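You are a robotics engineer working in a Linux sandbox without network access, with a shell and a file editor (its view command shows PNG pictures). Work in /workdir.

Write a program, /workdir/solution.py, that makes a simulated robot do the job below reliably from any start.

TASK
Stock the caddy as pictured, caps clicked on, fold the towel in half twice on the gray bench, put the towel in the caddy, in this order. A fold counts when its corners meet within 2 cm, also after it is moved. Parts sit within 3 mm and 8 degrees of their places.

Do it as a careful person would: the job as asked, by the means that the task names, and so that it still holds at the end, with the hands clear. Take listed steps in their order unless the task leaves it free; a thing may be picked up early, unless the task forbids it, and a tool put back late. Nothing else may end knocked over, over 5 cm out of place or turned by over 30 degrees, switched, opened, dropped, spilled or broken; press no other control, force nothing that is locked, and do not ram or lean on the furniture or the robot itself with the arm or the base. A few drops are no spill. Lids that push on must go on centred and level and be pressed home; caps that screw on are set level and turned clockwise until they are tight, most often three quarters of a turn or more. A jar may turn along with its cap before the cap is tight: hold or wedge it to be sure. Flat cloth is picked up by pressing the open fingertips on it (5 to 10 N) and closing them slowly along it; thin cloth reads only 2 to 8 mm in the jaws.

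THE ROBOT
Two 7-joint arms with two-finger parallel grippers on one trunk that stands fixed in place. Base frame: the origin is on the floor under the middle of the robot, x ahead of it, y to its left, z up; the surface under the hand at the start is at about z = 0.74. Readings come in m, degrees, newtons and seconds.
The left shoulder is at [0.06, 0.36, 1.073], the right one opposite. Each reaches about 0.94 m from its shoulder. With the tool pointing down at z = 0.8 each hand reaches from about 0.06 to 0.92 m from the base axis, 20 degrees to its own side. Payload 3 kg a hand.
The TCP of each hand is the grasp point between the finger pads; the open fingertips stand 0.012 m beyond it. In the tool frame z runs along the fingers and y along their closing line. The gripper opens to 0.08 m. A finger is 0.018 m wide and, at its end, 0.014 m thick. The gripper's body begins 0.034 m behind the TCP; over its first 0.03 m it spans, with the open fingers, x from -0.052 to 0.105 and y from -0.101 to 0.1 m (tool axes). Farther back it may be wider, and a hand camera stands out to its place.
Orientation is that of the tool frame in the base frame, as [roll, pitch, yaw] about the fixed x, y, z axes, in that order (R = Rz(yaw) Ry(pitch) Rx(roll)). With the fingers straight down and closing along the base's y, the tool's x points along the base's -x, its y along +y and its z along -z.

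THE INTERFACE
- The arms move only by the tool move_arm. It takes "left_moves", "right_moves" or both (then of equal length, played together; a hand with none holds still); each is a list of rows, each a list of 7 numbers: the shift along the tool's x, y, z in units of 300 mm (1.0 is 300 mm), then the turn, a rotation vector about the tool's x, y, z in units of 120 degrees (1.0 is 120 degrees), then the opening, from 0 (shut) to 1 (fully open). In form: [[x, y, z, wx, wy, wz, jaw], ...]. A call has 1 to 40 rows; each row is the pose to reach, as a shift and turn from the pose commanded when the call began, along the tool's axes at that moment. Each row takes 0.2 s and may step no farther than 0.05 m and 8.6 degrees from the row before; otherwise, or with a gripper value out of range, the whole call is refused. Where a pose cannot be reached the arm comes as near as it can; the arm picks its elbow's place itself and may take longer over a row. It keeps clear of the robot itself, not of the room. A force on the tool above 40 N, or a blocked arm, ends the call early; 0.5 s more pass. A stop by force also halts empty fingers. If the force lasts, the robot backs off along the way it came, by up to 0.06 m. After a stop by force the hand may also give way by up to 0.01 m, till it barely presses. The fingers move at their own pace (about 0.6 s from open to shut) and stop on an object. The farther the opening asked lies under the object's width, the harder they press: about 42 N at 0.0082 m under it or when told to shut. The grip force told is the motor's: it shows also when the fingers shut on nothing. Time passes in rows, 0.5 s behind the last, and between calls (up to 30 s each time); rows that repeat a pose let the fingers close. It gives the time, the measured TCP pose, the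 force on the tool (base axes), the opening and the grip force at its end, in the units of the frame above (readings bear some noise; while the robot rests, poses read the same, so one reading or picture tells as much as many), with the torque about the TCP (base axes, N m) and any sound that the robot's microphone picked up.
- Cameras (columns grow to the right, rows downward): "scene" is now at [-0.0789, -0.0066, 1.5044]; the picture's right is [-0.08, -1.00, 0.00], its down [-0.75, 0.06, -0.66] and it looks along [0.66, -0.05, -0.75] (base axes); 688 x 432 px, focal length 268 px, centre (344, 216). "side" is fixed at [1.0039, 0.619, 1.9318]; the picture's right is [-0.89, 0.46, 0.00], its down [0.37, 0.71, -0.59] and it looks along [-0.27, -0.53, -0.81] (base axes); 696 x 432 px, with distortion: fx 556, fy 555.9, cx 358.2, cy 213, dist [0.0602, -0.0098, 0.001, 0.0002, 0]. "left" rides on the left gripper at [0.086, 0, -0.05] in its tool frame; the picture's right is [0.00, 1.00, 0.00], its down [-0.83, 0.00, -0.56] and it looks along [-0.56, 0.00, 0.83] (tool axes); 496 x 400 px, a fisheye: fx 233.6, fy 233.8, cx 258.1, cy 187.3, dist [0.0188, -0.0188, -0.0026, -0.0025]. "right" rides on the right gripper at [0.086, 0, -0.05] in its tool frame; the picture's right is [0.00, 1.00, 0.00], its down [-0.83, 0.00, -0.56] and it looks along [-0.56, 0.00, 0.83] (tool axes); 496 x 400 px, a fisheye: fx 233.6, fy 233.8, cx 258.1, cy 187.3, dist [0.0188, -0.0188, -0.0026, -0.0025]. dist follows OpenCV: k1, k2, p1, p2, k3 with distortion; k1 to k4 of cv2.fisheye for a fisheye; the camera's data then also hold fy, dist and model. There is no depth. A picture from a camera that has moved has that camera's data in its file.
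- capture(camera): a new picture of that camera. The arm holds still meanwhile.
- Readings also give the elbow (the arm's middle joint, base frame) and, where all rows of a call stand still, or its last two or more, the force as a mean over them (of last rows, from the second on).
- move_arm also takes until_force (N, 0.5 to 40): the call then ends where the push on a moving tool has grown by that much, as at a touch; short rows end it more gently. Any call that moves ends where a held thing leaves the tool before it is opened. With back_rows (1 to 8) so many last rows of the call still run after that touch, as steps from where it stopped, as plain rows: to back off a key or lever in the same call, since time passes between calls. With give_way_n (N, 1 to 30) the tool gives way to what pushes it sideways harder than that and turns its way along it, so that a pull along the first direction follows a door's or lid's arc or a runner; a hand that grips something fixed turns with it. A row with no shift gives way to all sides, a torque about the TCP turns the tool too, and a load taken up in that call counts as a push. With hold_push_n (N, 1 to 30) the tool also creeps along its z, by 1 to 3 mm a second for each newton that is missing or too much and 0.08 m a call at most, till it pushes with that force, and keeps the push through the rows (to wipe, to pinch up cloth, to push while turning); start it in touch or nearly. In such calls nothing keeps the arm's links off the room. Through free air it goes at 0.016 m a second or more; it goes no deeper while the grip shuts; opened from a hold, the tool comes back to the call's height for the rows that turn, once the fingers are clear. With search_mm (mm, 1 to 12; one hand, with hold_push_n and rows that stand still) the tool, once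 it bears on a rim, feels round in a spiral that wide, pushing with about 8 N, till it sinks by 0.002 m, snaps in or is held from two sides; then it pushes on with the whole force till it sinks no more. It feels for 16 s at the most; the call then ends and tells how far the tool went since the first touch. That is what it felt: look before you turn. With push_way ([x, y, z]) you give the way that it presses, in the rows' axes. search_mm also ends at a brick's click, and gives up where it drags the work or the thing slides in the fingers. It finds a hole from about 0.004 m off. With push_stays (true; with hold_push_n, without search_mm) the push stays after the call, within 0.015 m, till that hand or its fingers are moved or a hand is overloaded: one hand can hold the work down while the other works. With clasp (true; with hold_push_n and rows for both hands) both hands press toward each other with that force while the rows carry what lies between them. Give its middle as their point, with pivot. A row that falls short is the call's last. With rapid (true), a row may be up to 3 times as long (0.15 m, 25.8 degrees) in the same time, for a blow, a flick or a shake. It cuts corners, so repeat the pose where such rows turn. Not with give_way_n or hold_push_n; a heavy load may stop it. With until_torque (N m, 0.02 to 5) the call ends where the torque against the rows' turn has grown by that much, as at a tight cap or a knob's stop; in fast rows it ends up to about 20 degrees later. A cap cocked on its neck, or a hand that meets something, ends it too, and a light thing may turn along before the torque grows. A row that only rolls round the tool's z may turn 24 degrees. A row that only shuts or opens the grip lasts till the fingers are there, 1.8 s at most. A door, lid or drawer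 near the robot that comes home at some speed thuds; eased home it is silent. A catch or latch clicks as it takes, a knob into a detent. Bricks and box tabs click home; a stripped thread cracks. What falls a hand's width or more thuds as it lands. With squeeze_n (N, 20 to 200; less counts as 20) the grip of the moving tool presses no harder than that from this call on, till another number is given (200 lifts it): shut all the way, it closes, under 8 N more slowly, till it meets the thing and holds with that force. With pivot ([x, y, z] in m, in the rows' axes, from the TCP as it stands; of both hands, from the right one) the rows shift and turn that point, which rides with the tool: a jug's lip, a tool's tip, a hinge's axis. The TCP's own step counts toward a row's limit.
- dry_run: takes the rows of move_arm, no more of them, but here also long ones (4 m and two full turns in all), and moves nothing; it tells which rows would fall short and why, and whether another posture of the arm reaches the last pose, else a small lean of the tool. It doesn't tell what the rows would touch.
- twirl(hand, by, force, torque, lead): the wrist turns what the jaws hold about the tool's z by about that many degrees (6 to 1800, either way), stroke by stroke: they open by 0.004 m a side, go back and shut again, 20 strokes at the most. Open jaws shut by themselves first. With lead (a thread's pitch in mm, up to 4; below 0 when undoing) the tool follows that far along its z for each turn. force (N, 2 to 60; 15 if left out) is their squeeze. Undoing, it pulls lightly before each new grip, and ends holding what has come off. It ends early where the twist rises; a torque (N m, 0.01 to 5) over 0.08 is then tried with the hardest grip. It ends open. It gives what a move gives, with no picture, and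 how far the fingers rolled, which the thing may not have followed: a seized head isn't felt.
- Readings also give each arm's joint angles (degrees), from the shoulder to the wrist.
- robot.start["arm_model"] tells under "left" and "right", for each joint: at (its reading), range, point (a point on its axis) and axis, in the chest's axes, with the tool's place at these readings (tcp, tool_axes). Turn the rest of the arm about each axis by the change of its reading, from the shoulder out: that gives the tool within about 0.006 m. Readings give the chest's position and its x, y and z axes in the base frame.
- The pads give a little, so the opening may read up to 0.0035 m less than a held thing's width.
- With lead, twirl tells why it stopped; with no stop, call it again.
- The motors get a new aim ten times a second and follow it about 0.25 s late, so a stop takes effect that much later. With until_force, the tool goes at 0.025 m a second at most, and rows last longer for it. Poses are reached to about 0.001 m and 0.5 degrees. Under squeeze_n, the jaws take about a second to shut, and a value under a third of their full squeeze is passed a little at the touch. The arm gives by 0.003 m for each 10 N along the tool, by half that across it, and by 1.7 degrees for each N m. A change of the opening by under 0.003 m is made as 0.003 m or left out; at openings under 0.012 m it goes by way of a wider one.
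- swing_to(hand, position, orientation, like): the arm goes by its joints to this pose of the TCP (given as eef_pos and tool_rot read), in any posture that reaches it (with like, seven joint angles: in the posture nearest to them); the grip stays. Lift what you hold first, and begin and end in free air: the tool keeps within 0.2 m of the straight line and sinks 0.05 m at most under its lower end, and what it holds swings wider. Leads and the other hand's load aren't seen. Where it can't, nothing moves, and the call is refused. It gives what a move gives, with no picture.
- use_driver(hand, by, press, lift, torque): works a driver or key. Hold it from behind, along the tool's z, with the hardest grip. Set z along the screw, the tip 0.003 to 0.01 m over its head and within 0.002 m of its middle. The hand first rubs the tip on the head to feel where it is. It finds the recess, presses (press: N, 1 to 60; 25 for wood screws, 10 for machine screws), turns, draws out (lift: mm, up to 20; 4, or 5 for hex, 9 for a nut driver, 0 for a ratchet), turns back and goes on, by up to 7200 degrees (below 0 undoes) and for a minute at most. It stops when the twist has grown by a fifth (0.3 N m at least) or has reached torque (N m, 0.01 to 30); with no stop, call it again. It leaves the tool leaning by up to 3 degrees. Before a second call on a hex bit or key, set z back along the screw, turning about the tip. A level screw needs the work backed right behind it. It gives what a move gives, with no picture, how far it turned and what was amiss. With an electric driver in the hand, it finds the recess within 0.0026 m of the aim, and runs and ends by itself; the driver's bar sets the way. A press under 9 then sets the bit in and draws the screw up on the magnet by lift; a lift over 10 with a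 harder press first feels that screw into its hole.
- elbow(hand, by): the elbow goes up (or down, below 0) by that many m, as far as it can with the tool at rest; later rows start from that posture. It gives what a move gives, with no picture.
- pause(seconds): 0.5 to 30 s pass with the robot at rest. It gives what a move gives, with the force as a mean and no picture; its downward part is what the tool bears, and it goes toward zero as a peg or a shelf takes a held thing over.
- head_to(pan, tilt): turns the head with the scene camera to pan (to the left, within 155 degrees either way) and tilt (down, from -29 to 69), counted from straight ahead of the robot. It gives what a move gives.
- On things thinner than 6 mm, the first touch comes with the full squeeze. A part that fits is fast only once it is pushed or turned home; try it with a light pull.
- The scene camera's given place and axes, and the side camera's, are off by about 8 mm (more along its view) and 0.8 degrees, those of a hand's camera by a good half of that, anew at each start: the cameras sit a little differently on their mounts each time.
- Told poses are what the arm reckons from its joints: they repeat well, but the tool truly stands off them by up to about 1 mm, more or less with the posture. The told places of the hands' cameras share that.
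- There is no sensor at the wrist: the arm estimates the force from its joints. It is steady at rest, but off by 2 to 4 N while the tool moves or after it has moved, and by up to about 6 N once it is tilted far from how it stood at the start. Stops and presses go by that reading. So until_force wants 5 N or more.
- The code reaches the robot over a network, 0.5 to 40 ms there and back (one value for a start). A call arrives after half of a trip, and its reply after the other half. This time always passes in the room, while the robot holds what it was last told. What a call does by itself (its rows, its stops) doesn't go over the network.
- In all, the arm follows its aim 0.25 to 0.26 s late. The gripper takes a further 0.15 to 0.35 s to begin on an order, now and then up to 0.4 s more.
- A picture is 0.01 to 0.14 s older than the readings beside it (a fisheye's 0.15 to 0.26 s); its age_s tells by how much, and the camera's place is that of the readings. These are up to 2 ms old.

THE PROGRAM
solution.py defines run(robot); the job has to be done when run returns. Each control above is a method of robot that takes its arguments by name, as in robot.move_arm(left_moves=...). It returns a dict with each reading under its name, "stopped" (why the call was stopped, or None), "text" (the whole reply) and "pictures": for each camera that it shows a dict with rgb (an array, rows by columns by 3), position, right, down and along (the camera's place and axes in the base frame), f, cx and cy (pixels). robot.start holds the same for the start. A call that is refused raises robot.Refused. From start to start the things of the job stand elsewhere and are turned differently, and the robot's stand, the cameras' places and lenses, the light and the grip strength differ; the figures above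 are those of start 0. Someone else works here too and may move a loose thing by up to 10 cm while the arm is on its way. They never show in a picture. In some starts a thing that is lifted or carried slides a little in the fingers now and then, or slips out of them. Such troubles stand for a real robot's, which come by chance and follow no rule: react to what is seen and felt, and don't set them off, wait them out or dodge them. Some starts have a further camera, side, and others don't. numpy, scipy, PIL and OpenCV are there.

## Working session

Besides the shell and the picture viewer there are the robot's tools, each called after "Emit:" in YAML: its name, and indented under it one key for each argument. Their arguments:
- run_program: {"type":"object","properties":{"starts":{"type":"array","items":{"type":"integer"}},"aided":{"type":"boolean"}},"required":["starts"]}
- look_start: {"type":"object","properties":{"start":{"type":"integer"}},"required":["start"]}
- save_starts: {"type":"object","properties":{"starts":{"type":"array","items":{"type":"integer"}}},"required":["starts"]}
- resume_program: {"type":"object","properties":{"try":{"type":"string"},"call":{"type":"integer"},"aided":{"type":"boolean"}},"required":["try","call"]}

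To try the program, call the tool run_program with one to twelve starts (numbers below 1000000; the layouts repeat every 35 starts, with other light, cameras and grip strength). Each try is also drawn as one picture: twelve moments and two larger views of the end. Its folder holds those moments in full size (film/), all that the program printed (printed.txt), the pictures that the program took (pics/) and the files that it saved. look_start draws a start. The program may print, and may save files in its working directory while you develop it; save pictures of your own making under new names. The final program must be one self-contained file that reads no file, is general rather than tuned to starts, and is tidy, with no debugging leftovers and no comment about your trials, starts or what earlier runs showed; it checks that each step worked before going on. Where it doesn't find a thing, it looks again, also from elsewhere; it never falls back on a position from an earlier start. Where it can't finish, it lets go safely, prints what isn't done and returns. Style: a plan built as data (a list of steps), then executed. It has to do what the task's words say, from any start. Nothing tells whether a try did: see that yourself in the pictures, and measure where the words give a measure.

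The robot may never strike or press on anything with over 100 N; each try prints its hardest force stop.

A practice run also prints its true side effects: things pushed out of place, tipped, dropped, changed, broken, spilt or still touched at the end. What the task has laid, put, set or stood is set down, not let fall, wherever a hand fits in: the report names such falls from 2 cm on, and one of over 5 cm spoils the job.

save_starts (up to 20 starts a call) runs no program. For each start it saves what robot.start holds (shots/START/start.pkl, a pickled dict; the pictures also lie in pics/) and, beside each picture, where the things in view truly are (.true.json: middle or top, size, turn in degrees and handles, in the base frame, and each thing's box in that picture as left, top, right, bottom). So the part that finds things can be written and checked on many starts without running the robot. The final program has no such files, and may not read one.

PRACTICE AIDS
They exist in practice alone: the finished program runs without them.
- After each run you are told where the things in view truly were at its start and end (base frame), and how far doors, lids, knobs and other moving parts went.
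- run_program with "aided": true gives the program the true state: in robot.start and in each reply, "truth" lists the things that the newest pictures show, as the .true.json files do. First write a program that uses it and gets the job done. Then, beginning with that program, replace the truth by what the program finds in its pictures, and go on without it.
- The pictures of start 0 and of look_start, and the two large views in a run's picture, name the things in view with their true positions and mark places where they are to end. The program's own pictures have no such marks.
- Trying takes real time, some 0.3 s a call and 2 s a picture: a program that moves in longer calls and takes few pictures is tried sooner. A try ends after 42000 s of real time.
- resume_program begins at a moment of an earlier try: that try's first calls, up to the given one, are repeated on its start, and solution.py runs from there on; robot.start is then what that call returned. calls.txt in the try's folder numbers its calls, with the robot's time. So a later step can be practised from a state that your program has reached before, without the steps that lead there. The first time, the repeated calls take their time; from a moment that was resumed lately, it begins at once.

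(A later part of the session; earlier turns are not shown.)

View /workdir/runs/089_start1233/film.png

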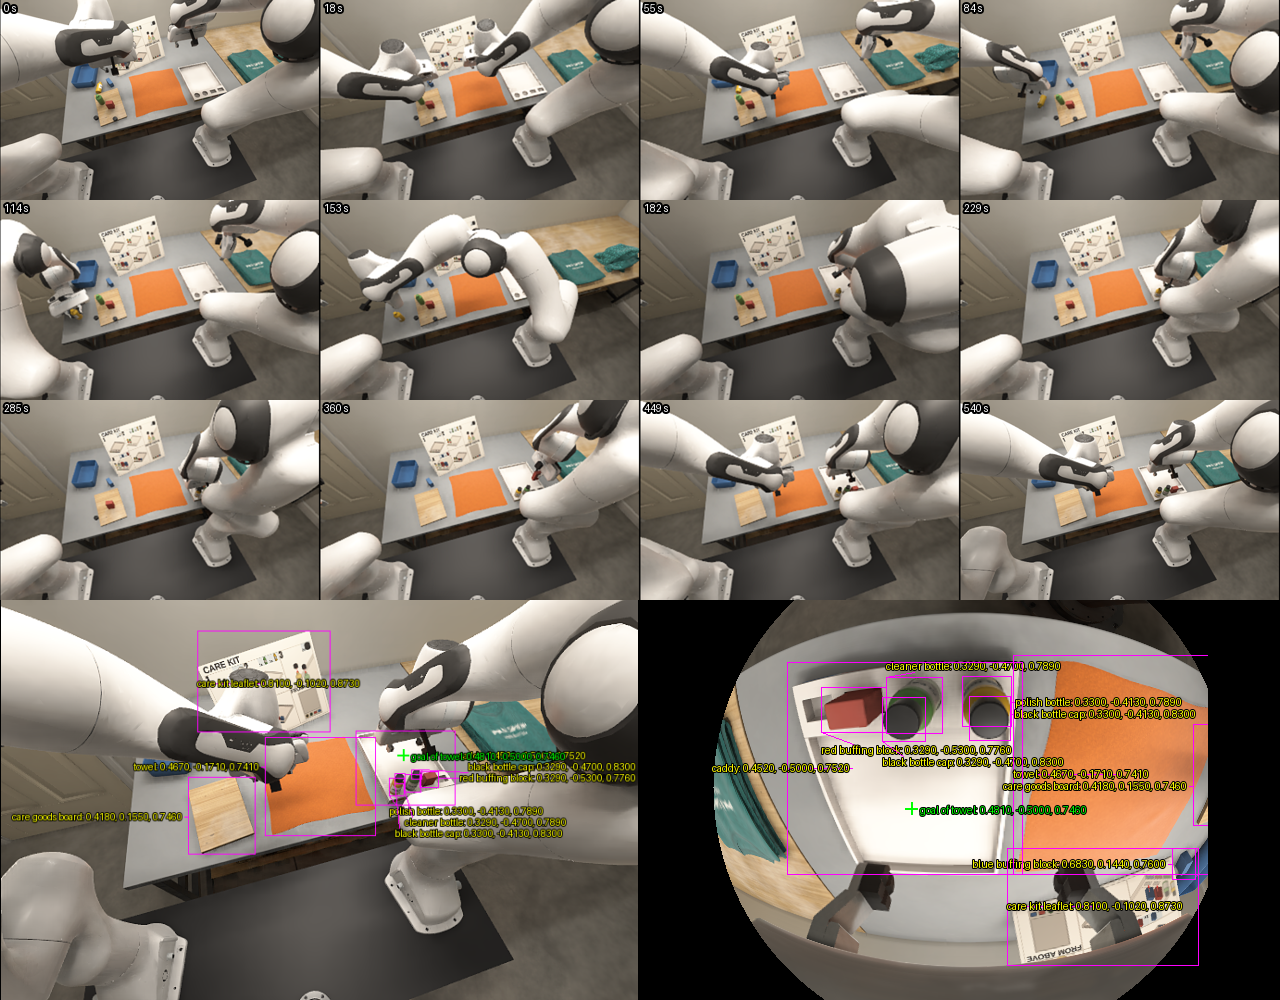

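```bash
cd /workdir; python dev/tr.py 089/1233 205 218 blue | cut -c1-250; cat src/f_stock.py
```

```text
205 t0.0 capture {'camera': 'right'} ([0.599,0.134,0.76],23.0,90) 
206 t377.2    r n8 [0.3806,-0.4993,1.0501] [179.9,-0.2,-120.3] F[-0.2,-0.6,-0.2] w0.0799 g0 
207 t382.4    l n18 [0.5192,0.0989,0.8422] [179.8,-40.2,23.3] F[-0.7,2.0,-2.3] w0.0408 g0 
208 t383.4 pause {'seconds': 0.5}  
209 t0.0 capture {'camera': 'left'} ([0.599,0.134,0.76],23.0,90) 
210 t384.5    l n2 [0.5392,0.1069,0.8151] [-179.8,-39.8,23.1] F[-1.0,2.3,-1.7] w0.0408 g0 
211 t387.6  {'until_force': 9}  l n3 [0.5779,0.1237,0.7648] [-179.8,-39.8,23.0] F[-0.2,2.0,-1.5] w0.0408 g0 
212 t388.8  {'squeeze_n': 30}  l n3 [0.5779,0.1231,0.7657] [179.8,-40.1,23.7] F[-0.6,2.6,-1.6] w0.0099 g0 
213 t390.1    l n4 [0.577,0.1235,0.796] [179.8,-40.1,23.6] F[-0.6,2.5,-1.7] w0.0000 g27 
214 t393.6    l n15 [0.3693,0.1049,0.8807] [179.9,-40.3,23.6] F[-0.9,2.9,-1.5] w0.0000 g27 
215 t399.1  {'until_force': 5}  l n6 [0.3705,0.1055,0.7672] [180.0,-40.2,23.5] F[-1.0,2.8,-2.3] w0.0000 g27 stopped in row 6 (left hand): the force on the tool changed by as much
216 t400.2    l n1 [0.3705,0.1055,0.7672] [180.0,-40.2,23.5] F[-1.0,2.9,-2.4] w0.0350 g0 
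217 t401.8    l n5 [0.3695,0.1051,0.8367] [-180.0,-40.1,23.4] F[-1.1,2.0,-1.8] w0.0350 g0 
218 t403.3    l n5 [0.3702,0.1055,0.9303] [180.0,-40.0,23.5] F[-0.9,1.9,-2.0] w0.0350 g0 


# ---------------------------------------------------------------- looking around

# Where each hand looks, from the towel's middle: (ahead, to the left), yaw, tilt, distance.
GOODS_TOUR = [((-0.04, 0.31), 0, 10, 0.29), ((-0.04, 0.31), -90, 10, 0.29), ((-0.04, 0.29), -175, 15, 0.29),
              ((-0.06, 0.12), -170, 0, 0.23), ((0.0, 0.1), -85, 20, 0.24), ((-0.08, 0.14), 0, 0, 0.23)]
CADDY_TOUR = [((-0.04, -0.03), 0, 10, 0.29), ((-0.02, -0.03), 90, 10, 0.29), ((0.0, -0.05), 175, 15, 0.29),
              ((-0.08, -0.25), 170, 0, 0.23), ((0.0, -0.25), 85, 20, 0.24), ((-0.08, -0.25), 0, 0, 0.23)]
FLAT = (0.006, 0.006, 0.0002, 0.2, 0.2, 6)
SLID = (0.006, 0.006, 0.0002, 0.2, 0.2, 0.01)
SURE = 5


class Lookout:
    """Finds things with the cameras and takes the hands about above them."""

    def __init__(self, robot):
        self.body = Body(robot)
        self.scene = Scene(self.body.arms)
        self.held = None

    def go(self, goals, jaw=None):
        paths = [[self.body.tcp(hand), *self.body.route(hand, goal, 0)] for hand, goal in goals.items()]
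        self.body.travel(goals, max(self.scene.headroom(path, self.held) for path in paths), jaw)

    def parking(self, hand):
        return pose((0.38, 0.5 * SIDE[hand], 1.05), down(-60 * SIDE[hand]))

    def park(self, hand, twist=15):
        """Takes the empty hand aside, and its arm to within so many degrees of a plain posture."""
        if not self.body.is_at(hand, self.parking(hand)):
            self.go({hand: self.parking(hand)}, OPEN)
        if self.body.twist(hand) > twist:
            self.body.unwind(hand, self.parking(hand))

    def make_way(self, hand):
        """Parks the other hand, and this one, too, if it is empty and its arm has wound itself up."""
        self.park(OTHER[hand])
        if not self.held and self.body.twist(hand) > 90:
            self.park(hand)

    def tour(self, tours):
        """The hands' views from each of their stations."""
        views = {hand: [] for hand in tours}
        for stations in zip(*tours.values()):
            self.go({hand: self.scene.viewpoint(hand, self.scene.middle + (*offset, 0), *how)
                     for hand, (offset, *how) in zip(tours, stations)}, OPEN)
            for hand in tours:
                views[hand].append(self.body.look(hand))
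        return views

    def look_at(self, hand, target, yaw, tilt=0, distance=0.2):
        self.make_way(hand)
        self.go({hand: self.scene.viewpoint(hand, target, yaw, tilt, distance)}, None if self.held else OPEN)
        return self.body.look(hand)

    def find_towel(self):
        """Finds the towel, about which the work lies, with the head's camera."""
        robot = self.body.robot
        for pan, tilt in (None, None), (0, 45), (-25, 45), (25, 45), (0, 60):
            if pan is not None:
                self.body.travel({hand: self.parking(hand) for hand in HANDS}, 1.0)
                robot.head_to(pan=pan, tilt=tilt)
            view = View(robot.capture(camera="scene")["pictures"]["scene"])
            grid = np.mgrid[0.1:1.1:0.01, -0.8:0.8:0.01, BENCH:1].transpose(1, 2, 3, 0)[:, :, 0]
            orange = view.sample("orange", grid)
            votes = 2 * ndimage.uniform_filter(orange, 32) - ndimage.uniform_filter(orange, 42)
            if votes.max() > 0.9:
                self.scene.middle = grid.reshape(-1, 3)[votes.argmax()]
                self.scene.towel.place = pose(self.scene.middle + 0.001 * Z, UPRIGHT)
                return
        raise Trouble("the towel is not in sight")

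    def survey(self):
        """Sights the hand cameras in and finds everything."""
        for hand in HANDS:
            if self.body.twist(hand) > 45:
                self.park(hand)
        views = self.tour({"left": GOODS_TOUR, "right": CADDY_TOUR})
        for hand in HANDS:
            if not self.body.mount[hand].any():
                self.body.mount[hand] = calibrate(views[hand])
                views[hand] = [view.corrected(self.body.mount[hand]) for view in views[hand]]
        scene, inner = self.scene, views["left"][3:] + views["right"][:3]
        if self.find_flat(scene.towel, inner, scene.middle, 0.12) and scene.caddy.place is None:
            scene.middle = at_height(scene.towel.place[:3, 3], BENCH)
        self.find_leaflet(inner)
        self.find_flat(scene.board, views["left"][:3], scene.middle + 0.32 * Y, 0.14)
        self.find_flat(scene.tub, views["left"][:3], scene.middle + (0.15, 0.48, 0), 0.18)
        outer = [self.unhidden(view) for view in views["right"][3:]]
        if not self.find_flat(scene.caddy, outer, scene.middle - 0.33 * Y, 0.12):
            self.find_caddy()
        scene.move_caddy(scene.caddy.place)
        loose = [thing for thing in scene.goods if thing.seat is None]
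        for thing in loose:
            thing.place = None
        self.find_loose(loose, views["left"], (-0.23, 0.0), (0.27, 0.62))
        self.find_loose([thing for thing in loose if thing.place is None], views["right"], (-0.23, -0.55), (0.27, 0.1))
        for thing in loose:
            if thing.place is not None and (thing.kind is CAP or (thing.kind is BOTTLE and tilt_of(thing.place) < 5)):
                thing.doubt = 180

    def find_flat(self, thing, views, near, span, strictness=1.0):
        fits = [hunt(thing.kind, thing.colour, views, near, span)]
        if thing.place is not None:
            fits.append(refine(thing.kind.shape, thing.colour, views, thing.place, FLAT, reaches=(9, 5, 3, 2)))
        place, share = max(fits, key=lambda fit: fit[1])
        found = share > strictness * thing.kind.sure
        if found:
            thing.place = place
        return found

    def find_leaflet(self, views):
        """Finds the line of the leaflet's foot, then its ends."""
        place = hunt(LEAFLET, "white", views, self.scene.middle + 0.305 * X, 0.065)[0]
        shifts = np.outer(np.arange(-0.15, 0.15, 0.004), place[:3, 1])
        place = shifted(place, shifts[contrast(LEAFLET.shape, "white", views, place, shifts, 0.005).argmax()])
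        place, share = refine(LEAFLET.shape, "white", views, place, FLAT)
        if share > LEAFLET.sure:
            self.scene.leaflet.place = place

    def find_caddy(self):
        """Finds the caddy from two sides; where glare hides much of its rim, a fainter fit from three will do."""
        near = self.scene.middle - 0.33 * Y if self.scene.caddy.place is None else self.scene.caddy.place[:3, 3]
        views = []
        for yaw, distance, strictness in (90, 0.28, None), (0, 0.28, 1.0), (160, 0.2, 0.6):
            views.append(self.unhidden(self.look_at("right", near - 0.05 * X, yaw, 10, distance)))
            if strictness and self.find_flat(self.scene.caddy, views, near, 0.14, strictness):
                return self.scene.move_caddy(self.scene.caddy.place)
        raise Trouble("the caddy is not in sight")

    def follow_caddy(self, view):
        """Takes down a small shift of the caddy; tells whether the view shows it about where it was."""
        views = [self.unhidden(view)]
        place, share = max((refine(CADDY.shape, "white", views, self.scene.caddy.place, FLAT, reaches=reaches)
                            for reaches in ((3, 2, 2), (8, 5, 3, 2))), key=lambda fit: fit[1])
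        if share > CADDY.sure:
            self.scene.move_caddy(place)
        return share > CADDY.sure

    def unhidden(self, view, but=None):
        """The view without what is held and what stands in the caddy."""
        if self.held:
            view = view.without(apply(view.tool @ inverse(self.held.grasp), self.held.thing.kind.shape.cloud))
        for thing in self.scene.goods:
            if thing.seat is not None and thing is not but:
                view = view.without(thing.cloud())
        return view

    def find_loose(self, things, views, low, high):
        """Looks for the things between two corners, counted from the towel's middle."""
        scene, fits = self.scene, {}
        for thing in things:
            kind, colour = thing.kind, thing.colour
            if colour not in fits:
                size = 0.03 if kind is CAP else 0.05
                spots = blobs(colour, views, scene.middle[:2] + low, scene.middle[:2] + high, size)
                fits[colour] = [hunt(kind, colour, views, spot, 0.032 if kind is BOTTLE else 0.016,
                                     (0.001, max(scene.ground(spot), BOARD_TOP) - BENCH)) for spot in spots]
            taken = [t.place[:3, 3] for t in scene.goods if t.place is not None and t is not thing]
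            free = [(place, share) for place, share in fits[colour]
                    if share > kind.sure and all(norm((place[:3, 3] - p)[:2]) > 0.015 for p in taken)
                    and any(view.sample(colour, apply(place, 0.6 * kind.shape.cloud)).mean() > 0.1 for view in views)]
            if free:
                self.note(thing, max(free, key=lambda fit: fit[1])[0], views)

    def note(self, thing, place, views):
        """Takes down a loose thing's place, with the way that a cap opens or a label faces."""
        place = self.scene.settled(thing.kind, place)
        place = refine(thing.kind.shape, thing.colour, views, place, FLAT, reaches=(3, 2))[0]
        thing.place, thing.doubt = self.scene.settled(thing.kind, place), 0
        if thing.kind is CAP:
            place, evidence = hollow_end_down(thing.place, views)
            thing.place, thing.doubt = self.scene.settled(CAP, place), 180 * (evidence < 0.6)
        if thing.kind is BOTTLE and tilt_of(thing.place) < 5:
            thing.place, thing.doubt = label_forward(thing.place, thing.colour, views)

    def look_around(self, thing, hand):
        """Finds a thing anew near where it was, from two sides, or three while its label or hollow is unseen."""
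        near, views = thing.place[:3, 3], []
        corner = (near - self.scene.middle)[:2]
        facing = bearing(-self.body.tcp(hand)[:3, 0])
        yaws = bearing(near - self.body.arms[hand].base) + np.array([-55, 55, -150 * SIDE[hand]])
        for yaw in sorted(yaws[:2], key=lambda yaw: abs(wrap(yaw - facing))) + [yaws[2]]:
            views.append(self.unhidden(self.look_at(hand, near, yaw, -15 if thing.kind is BOTTLE else -5, 0.2)))
            if len(views) > 1:
                thing.place = None
                self.find_loose([thing], views, corner - 0.13, corner + 0.13)
                if thing.place is not None and thing.doubt <= SURE:
                    return
        if thing.place is None:
            raise Trouble(f"the {thing.name} is not where it was")
        thing.doubt *= thing.doubt > 2 * SURE


# ---------------------------------------------------------------- stocking the caddy

CAP_ON_NECK = 0.0405
SQUEEZE = {BOTTLE: 30, BLOCK: 30, CAP: 200}
PLAY = {BOTTLE: 0.0024, BLOCK: 0.0014, CAP: 0.002}
PROBES = [(0, 0), (-1, 0), (1, 0), (0, 1), (0, -1), (1.5, 1), (-1.5, -1), (1.5, -1), (-1.5, 1)]
MEETING = np.array([0.45, 0.0, 1.0])
STILL = (0.001, 0.001, 0.0002, 0.2, 0.2, 0.5)


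class Stocker(Lookout):
    """Brings the goods to their seats, by way of a free spot where one grip will not do."""

    def seat_of(self, thing, bottle):
        """Where the thing belongs, in the base frame."""
        if bottle:
            return pose(bottle.place[:3, 3] + CAP_ON_NECK * Z, UPRIGHT)
        spot = (*POCKETS[thing.colour], BAY[2] + thing.kind.lift(UPRIGHT))
        return self.scene.caddy.place @ pose(spot, turn(Z, 180 if thing.kind is BOTTLE else 90))

    def stock(self, name, on=None):
        thing, bottle = self.scene.named(name), on and self.scene.named(on)
        for moves in range(8):
            if thing.place is None:
                raise Trouble(f"the {name} is not in sight")
            if thing.seat is not None and (self.press_cap(thing) if bottle else self.check_seat(thing)):
                return
            if thing.doubt > SURE:
                self.look_around(thing, self.scene.nearer_hand(thing.place[:3, 3]))
            carry, finish = self.next_carry(thing, bottle, bold=moves > 0)
            if carry is None:
                self.draw_clear(thing)
            elif self.pick(carry):
                finish(carry)
        raise Trouble(f"the {name} cannot be brought to its seat")

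    def next_carry(self, thing, bottle, bold):
        """The next move toward the seat and its second half; if bold, an awkward grip comes before a change of spot."""
        scene, seat = self.scene, self.seat_of(thing, bottle)
        turns = {BOTTLE: [0], BLOCK: [0, 180], CAP: ROUND}[thing.kind]
        if thing.doubt <= SURE:
            carry = scene.plan(thing, ["right"],
                               lambda spin: [seat @ spun(Z, a - spin * (thing.kind is CAP)) for a in turns], 15)
            if carry:
                return carry, lambda carry: self.insert(carry, bottle)
        if thing.kind is CAP and tilt_of(thing.place) > 125:
            for awkward, hand in itertools.product((False, True), HANDS):
                carry = scene.plan(thing, [hand], lambda spin: [thing.place], awkward=awkward)
                if carry:
                    return carry, self.turn_over
        others = [t for t in scene.goods if t is not thing and t.seat is None and t.place is not None]
        others = [t for t in others if norm(t.place[:3, 3] - thing.place[:3, 3]) < 0.13]
        others.sort(key=lambda t: norm(t.place[:3, 3] - thing.place[:3, 3]))
        ways = [(thing, 0, False)] + [(thing, 0, True)] * bold
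        ways += [(thing, 90, False), (thing, 0, True), (thing, 90, True)]
        ways += [(t, lean, awkward) for awkward in (False, True) for t in others for lean in (0, 90, 180)]
        for mover, lean, awkward in ways:
            offs = (0, -7, 7, -14, 14) if mover.kind is CAP else (0,)
            leans = [side + off for side in {lean, wrap(-lean)} for off in offs]
            for spots in filter(len, scene.free_spots(mover, ready=mover is thing and lean == 0)):
                carry = scene.plan(mover, HANDS, scene.stage(mover, spots, leans), awkward=awkward)
                if carry:
                    return carry, self.set_down
        return None, None

    def draw_clear(self, thing):
        """Draws a low thing that no grip can get at toward more room, under the fingertips."""
        body, (hand, tool), way = self.body, self.scene.press_on(thing), self.scene.way_out(thing)
        if tool is None or way is None:
            raise Trouble(f"no grip is free on the {thing.name}")
        self.make_way(hand)
        self.go({hand: shifted(tool, 0.02 * Z)}, STRADDLE)
        body.shift([hand], -0.026 * Z, step=0.002, until_force=5)
        push = {"hold_push_n": 6, "push_way": (-body.tcp(hand)[2, :3]).tolist()}
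        body.move({hand: body.tcp(hand)}, rows=5, **push)
        body.shift([hand], way, step=0.004, **push)
        body.shift([hand], 0.07 * Z, step=0.01)
        thing.place = shifted(thing.place, way)
        self.look_around(thing, hand)

    def pick(self, carry):
        """Takes the thing, unless a last look shows it elsewhere than planned."""
        body, thing, hand = self.body, carry.thing, carry.hand
        self.make_way(hand)
        self.scene.shunned[hand].append(thing.place @ carry.reach)
        self.go({hand: backed(thing.place @ carry.reach, 0.1)}, carry.opening)
        self.scene.shunned[hand].pop()
        slack = SLID if thing.kind is BOTTLE and tilt_of(thing.place) < 5 else FLAT
        place, share = refine(thing.kind.shape, thing.colour, [body.look(hand)], thing.place, slack)
        if share < 0.7 * thing.kind.sure or norm(place[:3, 3] - thing.place[:3, 3]) > 0.005:
            self.look_around(thing, hand)
            return False
        tool = place @ carry.reach
        body.move({hand: backed(tool, 0.065)})
        if body.move({hand: tool}, until_force=9) or norm(body.tcp(hand)[:3, 3] - tool[:3, 3]) > 0.003:
            body.move({hand: backed(tool, 0.1)})
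            self.scene.shunned[hand].append(tool)
            raise Trouble(f"something is in the way to the {thing.name}")
        body.move({hand: tool}, jaw=0, rows=3, squeeze_n=SQUEEZE[thing.kind])
        self.held = carry
        thing.taken_from.append(place[:3, 3])
        self.check_grip()
        body.shift([hand], 0.02 * Z, step=0.01)
        self.check_grip()
        return True

    def check_grip(self):
        if abs(self.body.width(self.held.hand) + 0.001 - self.held.width) > 0.004:
            raise Trouble(f"the {self.held.thing.name} is not in the grip")

    def bring(self, aim):
        """Carries the held thing to the pose that aim() gives for its grip; returns the view from there."""
        for _ in range(4):
            try:
                self.go({self.held.hand: aim()})
                return self.look_at_grip()
            except Trouble as trouble:
                self.look_at_grip()
                if "blocked" in str(trouble):
                    break
        raise Trouble(f"the {self.held.thing.name} cannot be carried there")

    def look_at_grip(self):
        """A view that tells whether the held thing has slid in the fingers."""
        carry, thing = self.held, self.held.thing
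        view = self.body.look(carry.hand)
        self.check_grip()
        guess = view.tool @ inverse(carry.grasp)
        place, gain = in_fingers(thing.kind.shape, view, guess)
        slid = (place[:3, 3] - guess[:3, 3]) @ view.tool[:3, :3]
        if gain > (0.15 if thing.kind is BOTTLE else 0.05):
            askew = abs(slid[0]) > 0.004 or angle_between(place, guess) > 6
            guess = place if askew else shifted(guess, slid[2] * view.tool[:3, 2])
        if thing.kind is BOTTLE and tilt_of(guess) < 20:
            guess = guess @ spun(Z, label_turn(guess, view) or 0)
        carry.grasp = inverse(guess) @ view.tool
        return view

    def let_go(self):
        carry, hand = self.held, self.held.hand
        carry.thing.place = self.body.tcp(hand) @ inverse(carry.grasp)
        self.body.move({hand: self.body.tcp(hand)}, jaw=carry.width + 0.01)
        self.held = None
        self.body.shift([hand], 0.07 * Z, step=0.015)

    def set_down(self, carry):
        """Sets the held thing down at the carry's goal without pressing it, and finds it there."""
        body, hand, thing = self.body, carry.hand, carry.thing
        planned = carry.goal @ carry.grasp

        def aim(above):
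            tool = planned
            if thing.kind is not CAP and tilt_of(carry.goal) < 10:
                lean = np.cross((tool @ inverse(carry.grasp))[:3, 2], Z) @ tool[:3, 1]
                tool = tool @ spun(Y, np.degrees(lean))
            lowest = min(apply(tool @ inverse(carry.grasp), thing.kind.shape.cloud)[:, 2].min(),
                         corners_of(hand_parts(0, carry.opening), tool)[:, 2].min())
            return shifted(tool, (self.scene.ground(carry.goal[:3, 3]) + above - lowest) * Z)

        self.bring(lambda: aim(0.03))
        body.move({hand: aim(0.01)}, step=0.01)
        body.move({hand: aim(0.002)}, step=0.002, until_force=5)
        self.let_go()
        self.look_around(thing, hand)

    def turn_over(self, carry):
        """Passes the held cap to the other hand, which takes it crosswise from its closed end and sets it down."""
        body, scene, cap, giver = self.body, self.scene, carry.thing, carry.hand
        taker = OTHER[giver]
        giving, taking = (turn(Y, roll) @ down(90 * SIDE[hand], 90) for hand, roll in ((giver, -45), (taker, -135)))

        def offer():
            return pose(MEETING, giving @ turn(Y, -np.degrees(np.arctan2(carry.grasp[2, 0], carry.grasp[2, 2]))))

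        def take(short):
            return backed(pose((body.tcp(giver) @ inverse(carry.grasp))[:3, 3], taking), short)

        self.bring(offer)
        self.go({giver: offer()})
        self.go({taker: take(0.1)}, carry.width + 0.022)
        self.look_at_grip()
        body.move({taker: take(0.04)})
        if body.move({taker: take(0.007)}, until_force=9):
            body.move({taker: take(0.1)})
            raise Trouble(f"the {cap.name} cannot be passed on")
        body.move({taker: body.tcp(taker)}, jaw=0, rows=3, squeeze_n=SQUEEZE[CAP])
        if abs(body.width(taker) + 0.001 - carry.width) > 0.004:
            body.move({taker: body.tcp(taker)}, jaw=carry.width + 0.022)
            body.move({taker: take(0.1)})
            raise Trouble(f"the {cap.name} cannot be passed on")
        body.move({giver: body.tcp(giver)}, jaw=carry.width + 0.02)
        body.move({giver: backed(body.tcp(giver), 0.1)}, step=0.02)
        grasp = pose(0.007 * Z, down())
        self.held = carry = Carry(cap, taker, grasp, grasp, carry.width, carry.width + 0.01, None)
        self.make_way(taker)
        for spots in filter(len, scene.free_spots(cap, ready=True)):
            goals = np.array(scene.stage(cap, spots, [0])(0))
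            cost = scene.cost_of(taker, goals @ grasp, carry.width, [cap])[0]
            if np.isfinite(cost.min()):
                carry.goal = goals[cost.argmin()]
                return self.set_down(carry)
        raise Trouble(f"no spot is free for the {cap.name}")

    def aside(self):
        """A free spot for the held thing, in reach of the hand that holds it."""
        hard, soft = self.scene.free_spots(self.held.thing, ready=self.held.hand == "right")
        return next((spot for spot in hard if norm((spot - self.body.arms[self.held.hand].base)[:2]) < 0.76), soft[0])

    def insert(self, carry, bottle):
        """Sets the held thing into its pocket or onto its bottle."""
        body, scene, thing, hand = self.body, self.scene, carry.thing, carry.hand
        depth = 0.012 if bottle else POCKET_DEPTH
        turn_in_seat = inverse(self.seat_of(thing, bottle)) @ carry.goal

        def aim(above):
            return shifted(self.seat_of(thing, bottle) @ turn_in_seat @ carry.grasp, above * Z)

        def over_caddy():
            return aim(0.04) if bottle else shifted(aim(0.1), 0.04 * scene.caddy.place[:3, 0])

        if not self.follow_caddy(self.bring(over_caddy)):
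            self.find_caddy()
            self.bring(over_caddy)
        for _ in range(2):
            if not np.isfinite(scene.cost_of(hand, aim(0)[None], carry.width, [thing, bottle])[0][0]):
                break
            body.move({hand: [aim(body.tcp(hand)[2, 3] - aim(0)[2, 3]), aim(depth + 0.015)]})
            view = self.unhidden(self.look_at_grip(), bottle)
            if bottle:
                bottle.place = refine(BOTTLE.shape, bottle.colour, [view], bottle.place, STILL)[0]
            else:
                scene.move_caddy(refine(CADDY.shape, "white", [view], scene.caddy.place, STILL, reaches=(3, 2, 2))[0])
            body.clicked = False
            if self.feel_in(aim(0), depth):
                if bottle and not body.clicked:
                    tool = body.tcp(hand)
                    body.move({hand: tool}, rows=8, hold_push_n=28, push_way=(-tool[2, :3]).tolist())
                self.let_go()
                thing.seat = inverse(scene.caddy.place) @ self.seat_of(thing, bottle)
                return scene.move_caddy(scene.caddy.place)
        raise Trouble(f"the {thing.name} does not go in")

    def feel_in(self, home, depth):
        """Lowers the held thing gently toward home, and round about where it meets the rim; tells whether it sank."""
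        body, hand = self.body, self.held.hand
        ahead = level(home[:3, 0]) * PLAY[self.held.thing.kind]
        clear = []
        for x, y in PROBES:
            tool = shifted(home, x * ahead + y * np.cross(Z, ahead))
            if body.move({hand: clear + [shifted(tool, (depth + 0.003) * Z)]}, step=0.01, until_force=15):
                break
            body.move({hand: shifted(tool, -0.003 * Z)}, step=0.002, until_force=6)
            if 0.004 < body.tcp(hand)[2, 3] - home[2, 3] < depth - 0.005:
                body.move({hand: body.tcp(hand)}, rows=8, hold_push_n=12, push_way=(-tool[2, :3]).tolist())
            self.check_grip()
            if body.tcp(hand)[2, 3] - home[2, 3] < depth - 0.008:
                return True
            clear = [shifted(tool, (depth + 0.002) * Z)]
        body.shift([hand], 0.015 * Z, step=0.005)
        return False

    def check_seat(self, thing):
        """Looks from the side whether the thing stands in its pocket; a bottle whose label faces off is loose again."""
        scene, side = self.scene, -np.sign(POCKETS[thing.colour][1] - 0.06)
        for yaw, tilt in (80 * side, -10), (0, 0), (130 * side, -10):
            view = self.look_at("right", thing.place[:3, 3], yaw, tilt, 0.2)
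            self.follow_caddy(view)
            view = self.unhidden(view, thing)
            place, share = refine(thing.kind.shape, thing.colour, [view], thing.place, SLID)
            if share > 0.7 * thing.kind.sure and norm(place[:3, 3] - thing.place[:3, 3]) < 0.004:
                off = (thing.kind is BOTTLE and label_turn(place, view)) or 0
                if abs(off) > 5.5:
                    thing.place, thing.seat = scene.caddy.place @ thing.seat @ spun(Z, off), None
                return abs(off) <= 5.5
        thing.seat = None
        raise Trouble(f"the {thing.name} is not in its seat")

    def press_cap(self, cap):
        """Presses the cap with both fingertips unless it has been heard to click."""
        body = self.body
        top = pose(cap.place[:3, 3] + 0.02 * Z, body.tcp("right")[:3, :3])
        for _ in range(2):
            if body.clicked:
                break
            self.go({"right": shifted(top, 0.015 * Z)}, 0.013)
            body.move({"right": shifted(top, -0.004 * Z)}, until_force=6)
            body.move({"right": body.tcp("right")}, rows=10, hold_push_n=30)
            body.shift(["right"], 0.04 * Z, step=0.01)
        if not body.clicked:
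            cap.seat = None
            raise Trouble(f"the {cap.name} does not click")
        return True

    def free_hands(self):
        """Lets go of what is held at a free spot, and raises the hands."""
        body = self.body
        if self.held and body.width(self.held.hand) > 0.008:
            hand = self.held.hand
            body.shift([hand], 0.03 * Z, step=0.01)
            above = pose(self.aside() + 0.13 * Z, body.tcp(hand)[:3, :3])
            body.move({hand: body.route(hand, above, 0.96)})
            body.shift([hand], -0.115 * Z, until_force=5)
            self.let_go()
        self.held = None
        for hand in HANDS:
            body.rise(hand, 0.93)

    def look_again(self):
        if self.scene.middle is not None:
            self.survey()
```

```bash
cd /workdir; cat src/e_scene.py
```

```text
# ---------------------------------------------------------------- what stands on the bench, and how to take it

@dataclasses.dataclass(eq=False)
class Thing:
    """place is in the base frame; seat, in the caddy's, is set once it is stocked; doubt is of its turn, in degrees."""
    name: str
    kind: Kind
    colour: str
    place: np.ndarray = None
    seat: np.ndarray = None
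    doubt: float = 0.0
    taken_from: list = dataclasses.field(default_factory=list)

    def cloud(self):
        return apply(self.place, self.kind.shape.cloud)

    def covers(self, points):
        return np.all(abs(apply(inverse(self.place), points)[..., :2]) < self.kind.shape.cloud.max(0)[:2], -1)


@dataclasses.dataclass
class Carry:
    """A hand comes to reach, holds the thing at grasp (both in the thing's frame) and sets it down at goal."""
    thing: Thing
    hand: str
    grasp: np.ndarray
    reach: np.ndarray
    width: float
    opening: float
    goal: np.ndarray


def hand_parts(inner, opening):
    """Boxes that bound the hand, endless toward the wrist: x from, x to, |y| from, |y| to, z of the front."""
    a, b = inner / 2, opening / 2
    return np.array([(-0.009, 0.009, a, b + 0.0145, 0.012), (-0.0105, 0.0105, a, b + 0.021, -0.008),
                     (-0.0105, 0.0105, a, b + 0.027, -0.018), (-0.032, 0.032, 0, 0.102, -0.034),
                     (0, 0.106, 0, 0.018, -0.034), (-0.052, 0.05, 0, 0.05, -0.04)], np.float32)


def corners_of(parts, tools):
    local = np.array([(x, s * y, z) for *xs, y0, y1, z in parts for x in xs for y in (y0, y1) for s in (-1, 1)])
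    return local @ tools[..., :3, :3].swapaxes(-1, -2) + tools[..., None, :3, 3]


def gap_to(parts, tools, points):
    """For each tool pose, the least distance from the hand's parts to the points."""
    if len(tools) > 20:
        return np.concatenate([gap_to(parts, tools[i:i + 20], points) for i in range(0, len(tools), 20)])
    local = (points.astype(np.float32) - tools[:, None, :3, 3].astype(np.float32)) @ tools[:, :3, :3].astype(np.float32)
    x, y, z = local[..., 0], abs(local[..., 1]), local[..., 2]
    squares = [(x - np.clip(x, x0, x1)) ** 2 + (y - np.clip(y, y0, y1)) ** 2 + np.maximum(z - front, 0) ** 2
               for x0, x1, y0, y1, front in parts]
    return np.sqrt(np.min(squares, (0, 2), initial=1.0))


def backed(tool, by):
    return shifted(tool, -by * tool[:3, 2])


def grasps_of(kind, widths, spots, rolls=(0,)):
    """Grips across the thing's axis: the tool in its frame as it holds and as it takes, width, spin, pitch and cost.

    widths gives the width at each spin about the axis; each spot is (height, set back, set aside, cost)."""
    grasps = []
    for pitch, (height, back, aside, cost) in itertools.product(range(-180, 180, 5), spots):
        for spin, width in widths.items():
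            tool = pose(height * Z, down(spin, pitch)) @ pose((aside, 0, -back), UPRIGHT)
            if gap_to(hand_parts(0, 0)[3:], tool[None], kind.shape.cloud[::3])[0] > 0.0025:
                grasps += [(tool, tool @ spun(X, roll), width, spin, pitch, cost + (roll != 0)) for roll in rolls]
    return [np.array(column) for column in zip(*grasps)]


ROUND = range(0, 360, 15)
GRASPS = {
    BOTTLE: grasps_of(BOTTLE, dict.fromkeys(ROUND, 0.036),
                      [(0.004, 0, 0, 0), (0.0125, 0, 0, 0.1), (0.0165, 0, 0, 0.4)] +
                      [(height, back, 0, 1 + 60 * back) for height in (0.01, -0.004, -0.018, -0.03)
                       for back in (0.002, 0.006, 0.0095)]),
    BLOCK: grasps_of(BLOCK, {0: 0.0246, 90: 0.0396, 180: 0.0246, 270: 0.0396},
                     [(0.012, 0.002, 0, 0), (0.012, 0.007, 0, 0.1), (0.02, 0.003, 0, 0.3), (0.02, 0.007, 0, 0.5)] +
                     [(height, 0.01, 0, 1) for height in (-0.018, 0, 0.018)], (0, -10, 10)),
    CAP: grasps_of(CAP, dict.fromkeys(ROUND, 0.026),
                   [(0, back, 0, 30 * back) for back in (0.002, 0.0045, 0.007)] +
                   [(0, back, aside, 1 + 50 * back) for back in (0.005, 0.009, 0.0125) for aside in (-0.005, 0, 0.005)],
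                   (0, -10, 10))}
GAZE = np.array([-0.44, 0.0, 0.9])
STRADDLE = 0.018


class Scene:
    """The things as last seen, and the room that they leave to a hand."""

    def __init__(self, arms):
        self.arms = arms
        self.towel, self.caddy = Thing("towel", TOWEL, "orange"), Thing("caddy", CADDY, "white")
        self.board, self.tub = Thing("board", BOARD, "wood"), Thing("tub", TUB, "blue")
        self.goods = [Thing("polish bottle", BOTTLE, "yellow"), Thing("cleaner bottle", BOTTLE, "green"),
                      Thing("first cap", CAP, "black"), Thing("second cap", CAP, "black"),
                      Thing("red block", BLOCK, "red"), Thing("blue block", BLOCK, "blue")]
        self.leaflet = Thing("leaflet", LEAFLET, "white")
        self.middle = None
        self.shunned = {hand: [] for hand in HANDS}

    def named(self, name):
        return next(thing for thing in self.goods if thing.name == name)

    def nearer_hand(self, point):
        """The right hand wherever it has room to look round a point, else the left."""
        return "right" if norm((point - self.arms["right"].base)[:2]) < 0.66 else "left"

    def move_caddy(self, place):
        self.caddy.place = place
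        for thing in self.goods:
            if thing.seat is not None:
                thing.place = place @ thing.seat

    def ground(self, points):
        """The height of what a thing would rest on under each point."""
        height = np.full(np.shape(points)[:-1], BENCH)
        for thing in (self.towel, self.board, self.tub, self.caddy):
            if thing.place is not None:
                height = np.where(thing.covers(points), thing.cloud()[:, 2].max(), height)
        if self.caddy.place is not None:
            in_bay = np.all(abs(apply(inverse(self.caddy.place), points) - BAY)[..., :2] < BAY_SIZE / 2, -1)
            height = np.where(in_bay, self.caddy.place[2, 3] + BAY[2], height)
        return height

    def settled(self, kind, place):
        """The place, set flat on its ground where it nearly is so; a round thing that does not stand gets a level y."""
        rot, tilt, snap = place[:3, :3], tilt_of(place), 18 if kind is BOTTLE else 12
        if kind is not BLOCK and snap < tilt < 180 - snap:
            rot = turn(Z, bearing(rot[:, 2])) @ turn(Y, tilt)
        axis = np.argmax(abs(rot[2]))
        up = rot[:, axis] * np.sign(rot[2, axis])
        if up[2] > np.cos(np.radians(snap if kind is CAP or tilt < snap else 5)):
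            rot = Rotation.from_rotvec(np.cross(up, Z) / np.sinc(np.arccos(min(up[2], 1)) / np.pi)).as_matrix() @ rot
            height = self.ground(place[:3, 3]) + kind.lift(rot)
            if abs(height - place[2, 3]) < 0.004:
                return pose(at_height(place[:3, 3], height), rot)
        return pose(place[:3, 3], rot)

    def obstacles(self, but=()):
        clouds = [t.cloud() for t in (*self.goods, self.tub) if t.place is not None and t not in but]
        clouds += [apply(t.place, t.kind.shape.middles) for t in (self.board, self.caddy) if t.place is not None]
        return np.vstack(clouds + [np.zeros((1, 3))])

    def leaflet_gap(self, points):
        """How far the points keep from the leaflet; till it is found, from all the room behind the towel."""
        place, half = self.leaflet.place, 0.22
        if place is None:
            place, half = pose(self.middle + 0.225 * X, turn(Y, -70)), 0.35
        local = apply(inverse(place), points)
        return np.max([local[..., 2], abs(local[..., 1]) - half, points[..., 2] - BENCH - 0.28], 0)

    def leaflet_room(self, tools):
        """How far the open hand keeps from the leaflet at each pose."""
        parts = hand_parts(0, OPEN)
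        gap = self.leaflet_gap(corners_of(parts, tools)).min(1)
        if self.leaflet.place is None:
            return gap
        return np.minimum(gap, gap_to(parts, tools, apply(self.leaflet.place, LEAFLET.shape.middles[::2])) - 0.005)

    def room(self, hand, tools):
        """Degrees left to the joints' ends; it runs out, too, toward the bench, the things and the robot's body."""
        arm = self.arms[hand]
        q, room = arm.solve(tools)
        wrist, flange = arm.forward(q)[3][:, 4], tools[:, :3, 3] - 0.2 * tools[:, :3, 2]
        things = spatial.cKDTree(self.obstacles())
        gaps = [wrist[:, 2] - BENCH - 0.1, self.leaflet_room(tools) - 0.01]
        for point, radius in (wrist, 0.1), (flange, 0.06):
            gaps += [self.leaflet_gap(point) - radius, things.query(point, distance_upper_bound=0.2)[0] - radius]
        for post, radius in (np.zeros(3), 0.14), (self.arms[OTHER[hand]].base, 0.21):
            gaps += [norm((point - post)[:, :2]) - radius for point in (wrist, flange)]
        gap = np.min(gaps, 0)
        return np.minimum(room, np.where(gap > 0, 5 + 500 * gap, 100 * gap - 1)), q

    def cost_of(self, hand, tools, width, but):
        """What speaks against each pose of a hand with its fingers just open around a thing, and its free room."""
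        parts = hand_parts(width, width + 0.008)
        corners = corners_of(parts, tools)
        fine = (corners[..., 2] - self.ground(corners)).min(1) > 0.002 + 0.012 * abs(tools[:, 2, 1])
        for failed in self.shunned[hand]:
            fine &= ((norm(tools[:, :3, 3] - failed[:3, 3]) > 0.03)
                     | (np.sum(tools[:, :3, :3] * failed[:3, :3], (1, 2)) < 2.6))
        fine = np.flatnonzero(fine)
        cost, gap = np.full(len(tools), np.inf), np.zeros(len(tools))
        if len(fine):
            room, q = self.room(hand, tools[fine])
            for by in -0.1 * tools[fine, :3, 2], 0.08 * Z:
                away = tools[fine]
                away[:, :3, 3] += by
                room = np.minimum(room, self.arms[hand].solve(away, q, 8)[1] + 3)
            points = self.obstacles(but)
            points = points[spatial.cKDTree(tools[fine, :3, 3]).query(points)[0] < 0.17]
            gap[fine] = gap_to(parts, tools[fine], points)
            roll, lean = abs(self.arms[hand].roll(q)), 180 - tilt_of(tools[fine])
            folded = ramp(norm(self.arms[hand].wrist(tools[fine])[:, :2]), 0.42, 0.34) * ramp(lean, 20, 45)
            cost[fine] = np.where((room > 5) & (gap[fine] > 0.002) & (lean < 76) & (folded < 1),
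                                  (lean / 40) ** 2 + lean / 100 + roll / 400 + 2 * folded + 2 * ramp(room, 15, 5)
                                  + 2 * ramp(gap[fine], 0.012, 0.002) ** 2, np.inf)
        return cost, gap

    def plan(self, thing, hands, goals, pitches=180, awkward=False):
        """The best way to carry the thing to one of the places that goals(spin) lists; None if there is none."""
        grasps, reaches, widths, spins, pitch, extra = GRASPS[thing.kind]
        places = [thing.place] + [thing.place @ spun(X, 180)] * (thing.kind is BLOCK)
        picks = []
        for hand, place, width in itertools.product(hands, places, np.unique(widths)):
            tools = place @ reaches
            each = np.flatnonzero((widths == width) & (abs(pitch) <= pitches) & ((extra >= 1) == awkward)
                                  & (tilt_of(tools) > (145 if awkward else 120)) & (abs(tools[:, 2, 1]) < 0.3))
            cost, gap = self.cost_of(hand, tools[each], width, [thing])
            cost += extra[each] + 3 * abs(tools[each, 2, 1])
            picks += [(c, hand, place, k, g) for c, k, g in zip(cost, each, gap) if np.isfinite(c)]
        best, least, known = None, np.inf, {}
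        for cost, hand, place, k, gap in sorted(picks, key=lambda pick: pick[0]):
            if cost >= least:
                break
            options = np.array(goals(spins[k]))
            tools = options @ grasps[k]
            key = hand, widths[k], np.round(tools[0] + 1e-6, 4).tobytes()
            if key not in known:
                known[key] = self.cost_of(hand, tools, widths[k], [thing])[0]
            total = cost + known[key] + abs(wrap(tilt_of(options), 90)) / 8
            if total.min() < least:
                least, best = total.min(), (place, Carry(
                    thing, hand, grasps[k], reaches[k], widths[k], widths[k] + np.clip(gap + 0.005, 0.008, 0.022),
                    options[total.argmin()]))
        if best is None:
            return None
        thing.place = best[0]
        return best[1]

    def headroom(self, path, held=None):
        """The height at which a hand, with what it holds, clears everything along the path."""
        path = np.array([blend(a, b, s) for a, b in zip(path, path[1:]) for s in np.linspace(0, 1, 5)])
        points = self.obstacles([held.thing] if held else [])
        lean = np.sin(np.radians(tilt_of(path))).max()
        near = spatial.cKDTree(path[:, :2, 3]).query(points[:, :2])[0] < 0.14 + 0.15 * lean
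        lowest = corners_of(hand_parts(0, OPEN), path)[..., 2].min(1)
        if held:
            lowest = np.minimum(lowest, [apply(t, held.thing.kind.shape.cloud)[:, 2].min()
                                         for t in path @ inverse(held.grasp)])
        return points[near, 2].max(initial=BENCH + 0.02) + 0.02 + (path[:, 2, 3] - lowest).max()

    def free_spots(self, thing, ready):
        """Level spots with room about them: a few on hard ground, and one on the towel, which creeps under a load.

        A thing that is ready for its seat needs little room, in the right hand's reach; any other needs a new spot."""
        spots = self.middle + np.mgrid[-0.12:0.15:0.02, -0.12:0.51:0.02, 0:1].reshape(3, -1).T
        heights = self.ground(spots[:, None] + np.insert(circle(0.064, 12), 2, 0, 1))
        spots[:, 2] = heights[:, 0]
        others = self.obstacles([thing])
        free = spatial.cKDTree(others[others[:, 2] > BOARD_TOP + 0.002, :2]).query(spots[:, :2])[0]
        stretch = {hand: abs(norm((spots - arm.base)[:, :2]) - 0.56) for hand, arm in self.arms.items()}
        near, far = np.sort(list(stretch.values()), 0)
        on_towel = self.towel.covers(spots[:, None] + np.insert(circle(0.11, 12), 2, 0, 1))
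        soft = on_towel.all(1)
        even = (np.ptp(heights, 1) == 0) & (soft == on_towel.any(1))
        for old in [] if ready else [thing.place[:3, 3], *thing.taken_from[-2:]]:
            even &= norm((spots - old)[:, :2]) > 0.07
        costs = np.where(even, 3 * np.maximum(0.13 - free, 0) + np.maximum(far if ready else near, 0.08), np.inf)
        fit = (free > 0.065) & (stretch["right"] < 0.2) if ready else (free > 0.115) & (near < 0.13)
        hard = []
        for i in np.argsort(costs):
            if even[i] and fit[i] and not soft[i] and all(norm(spots[i] - spot) > 0.07 for spot in hard):
                hard.append(spots[i])
        return hard[:3], [spots[np.argmin(costs + 10 * ~soft + far)]]

    def press_on(self, thing):
        """The hand and the pose (None if none is free) that set both fingertips on a low thing, astride if it rolls."""
        middle, axis, heights = thing.place[:3, 3], bearing(thing.place[:3, 2]), thing.cloud()[:, 2]
        rolls = thing.kind is not BLOCK and 45 < tilt_of(thing.place) < 135
        leans, yaws = (range(-24, 25, 6), (0, 180)) if rolls else ([0], ROUND)
        top = (heights.max() - middle[2] + 0.012) * Z
        tools = np.array([pose(middle, turn(heading(axis), lean)) @ pose(top, down(axis + yaw, pitch))
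                          for lean, yaw, pitch in itertools.product(leans, yaws, range(-30, 31, 15))])
        costs = {hand: self.cost_of(hand, tools, STRADDLE, [thing])[0] for hand in HANDS}
        hand = min(HANDS, key=lambda hand: costs[hand].min())
        return hand, tools[costs[hand].argmin()] if np.ptp(heights) < 0.045 and np.isfinite(costs[hand].min()) else None

    def way_out(self, thing):
        """The short slide along its ground that gives the thing most room within easy reach; None if none is free."""
        middle, cloud, others = thing.place[:3, 3], thing.cloud(), self.obstacles([thing])
        every, tall = spatial.cKDTree(others), spatial.cKDTree(others[others[:, 2] > BOARD_TOP + 0.002, :2])

        def is_free(way):
            ahead, left, _ = middle + way - self.middle
            return (ahead > -0.16 and abs(left) < 0.54 and self.leaflet_gap(cloud + way).min() > 0.01
                    and self.towel.covers(cloud + way).sum() <= self.towel.covers(cloud).sum()
                    and min(every.query(cloud + share * way)[0].min() for share in (0.2, 0.6, 1)) > 0.004)

        def ease(way):
            stretch = min(abs(norm((middle + way - arm.base)[:2]) - 0.55) for arm in self.arms.values())
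            room = min(tall.query((middle + way)[:2])[0], self.leaflet_gap(middle + way) / 2, 0.13)
            return room - max(stretch, 0.1) / 2

        return max(filter(is_free, (0.05 * heading(angle) for angle in ROUND)), key=ease, default=None)

    def stage(self, thing, spots, leans):
        """Places on the spots, the thing leaning so about the fingers' closing line; if lying, its top to the robot."""
        def goals(spin):
            rots = [turn(Y, lean) @ turn(Z, -spin) for lean in leans]
            return [pose(spot + Z * lift, turned_rot) for spot in spots
                    for rot, lift in zip(rots, map(thing.kind.lift, rots))
                    for turned_rot in turned(rot, 0, 360, 20) if abs(rot[2, 2]) > 0.5 or turned_rot[0, 2] < -0.3]
        return goals

    def viewpoint(self, hand, target, yaw, tilt, distance):
        """The pose in reach that comes nearest to showing the target from that side and distance."""
        changes = np.array(list(itertools.product(range(-180, 180, 20), (0, 15, -12), (0, 0.05, 0.1, 0.2))))
        inward = level(self.arms[hand].base - target)
        rots = [down(yaw + turn_by, tilt + tilt_by) for turn_by, tilt_by, _ in changes]
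        tools = np.array([pose(target - rot @ (GAZE * distance + CAMERA) + inward * back, rot)
                          for rot, back in zip(rots, changes[:, 2])])
        tools[:, 2, 3] = np.maximum(tools[:, 2, 3], 0.875)
        room = self.room(hand, tools)[0]
        costs = abs(changes) @ (1 / 30, 1 / 15, 15) + 2 * ramp(room, 15, 3) + np.maximum(3 - room, 0) * 10
        return tools[costs.argmin()]
```

```bash
cd /workdir; cat dev/replay.py; cat dev/sc.py | head -30; grep SURVEY runs/089_start1233/log.txt | tail -1 | cut -c200-420; ls runs/089_start1233/pics | tail -14 | tr '\n' ' '
```

```text
exec(open('/workdir/dev/lib.py').read())
class Stop(Exception): pass
class Replay:
    class Refused(Exception): pass
    def __init__(s,run,upto):
        s.C=pickle.load(open(glob.glob('/workdir/runs/%s*start%s'%tuple(run.split('/')))[0]+'/calls.pkl','rb')); s.i=0; s.upto=upto; s.start=s.un(s.C[0][2])
    def un(s,r):
        r=dict(r)
        if r.get('pictures'): r['pictures']={k:{**p,'rgb':cv2.imdecode(p['png'],1)} for k,p in r['pictures'].items()}
        return r
    def __getattr__(s,name):
        def f(**kw):
            s.i+=1
            if s.i>s.upto: raise Stop()
            n,k,r=s.C[s.i]
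            if n!=name: print('DIVERGED',s.i,n,name); raise Stop()
            if not isinstance(r,dict): raise s.Refused(r)
            return s.un(r)
        return f
def replay(run,upto):
    r=Replay(run,upto); w=Folder(r)
    try: list(itertools.dropwhile(lambda step: carry_out(w,*step),PLAN))
    except Stop: pass
    return w,r
exec(open('/workdir/dev/replay.py').read())
D=pickle.load(open('/workdir/dev/scenes.pkl','rb'))
class Dummy:
    def __init__(s,start): s.start=start
def load_scene(k,seated=True):
    d=D[k]; w=Folder(Dummy(d['start'])); S=w.scene; S.middle=d['middle']
    for t in (S.towel,S.caddy,S.board,S.tub,S.leaflet,*S.goods): t.place=d['places'][t.name]
    if seated:
        for t,b in zip(S.goods,(None,None,S.goods[0],S.goods[1],None,None)): t.place=w.seat_of(t,b); t.seat=inverse(S.caddy.place)@t.place
    c=d['corners']; w.cloth=Outline(subdivided(np.vstack([c,c[:1]]),.003),X); return w
0] t0/0 | blue block e[2.8,-0.7,-0.2] t90/90 | caddy e[-0.8,-0.1,0.4] t0/0 | tub (no truth)
340_right.json 340_right.png 343_left.json 343_left.png 345_right.json 345_right.png 348_left.json 348_left.png 350_right.json 350_right.png 354_left.json 354_left.png 356_right.json 356_right.png 
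```

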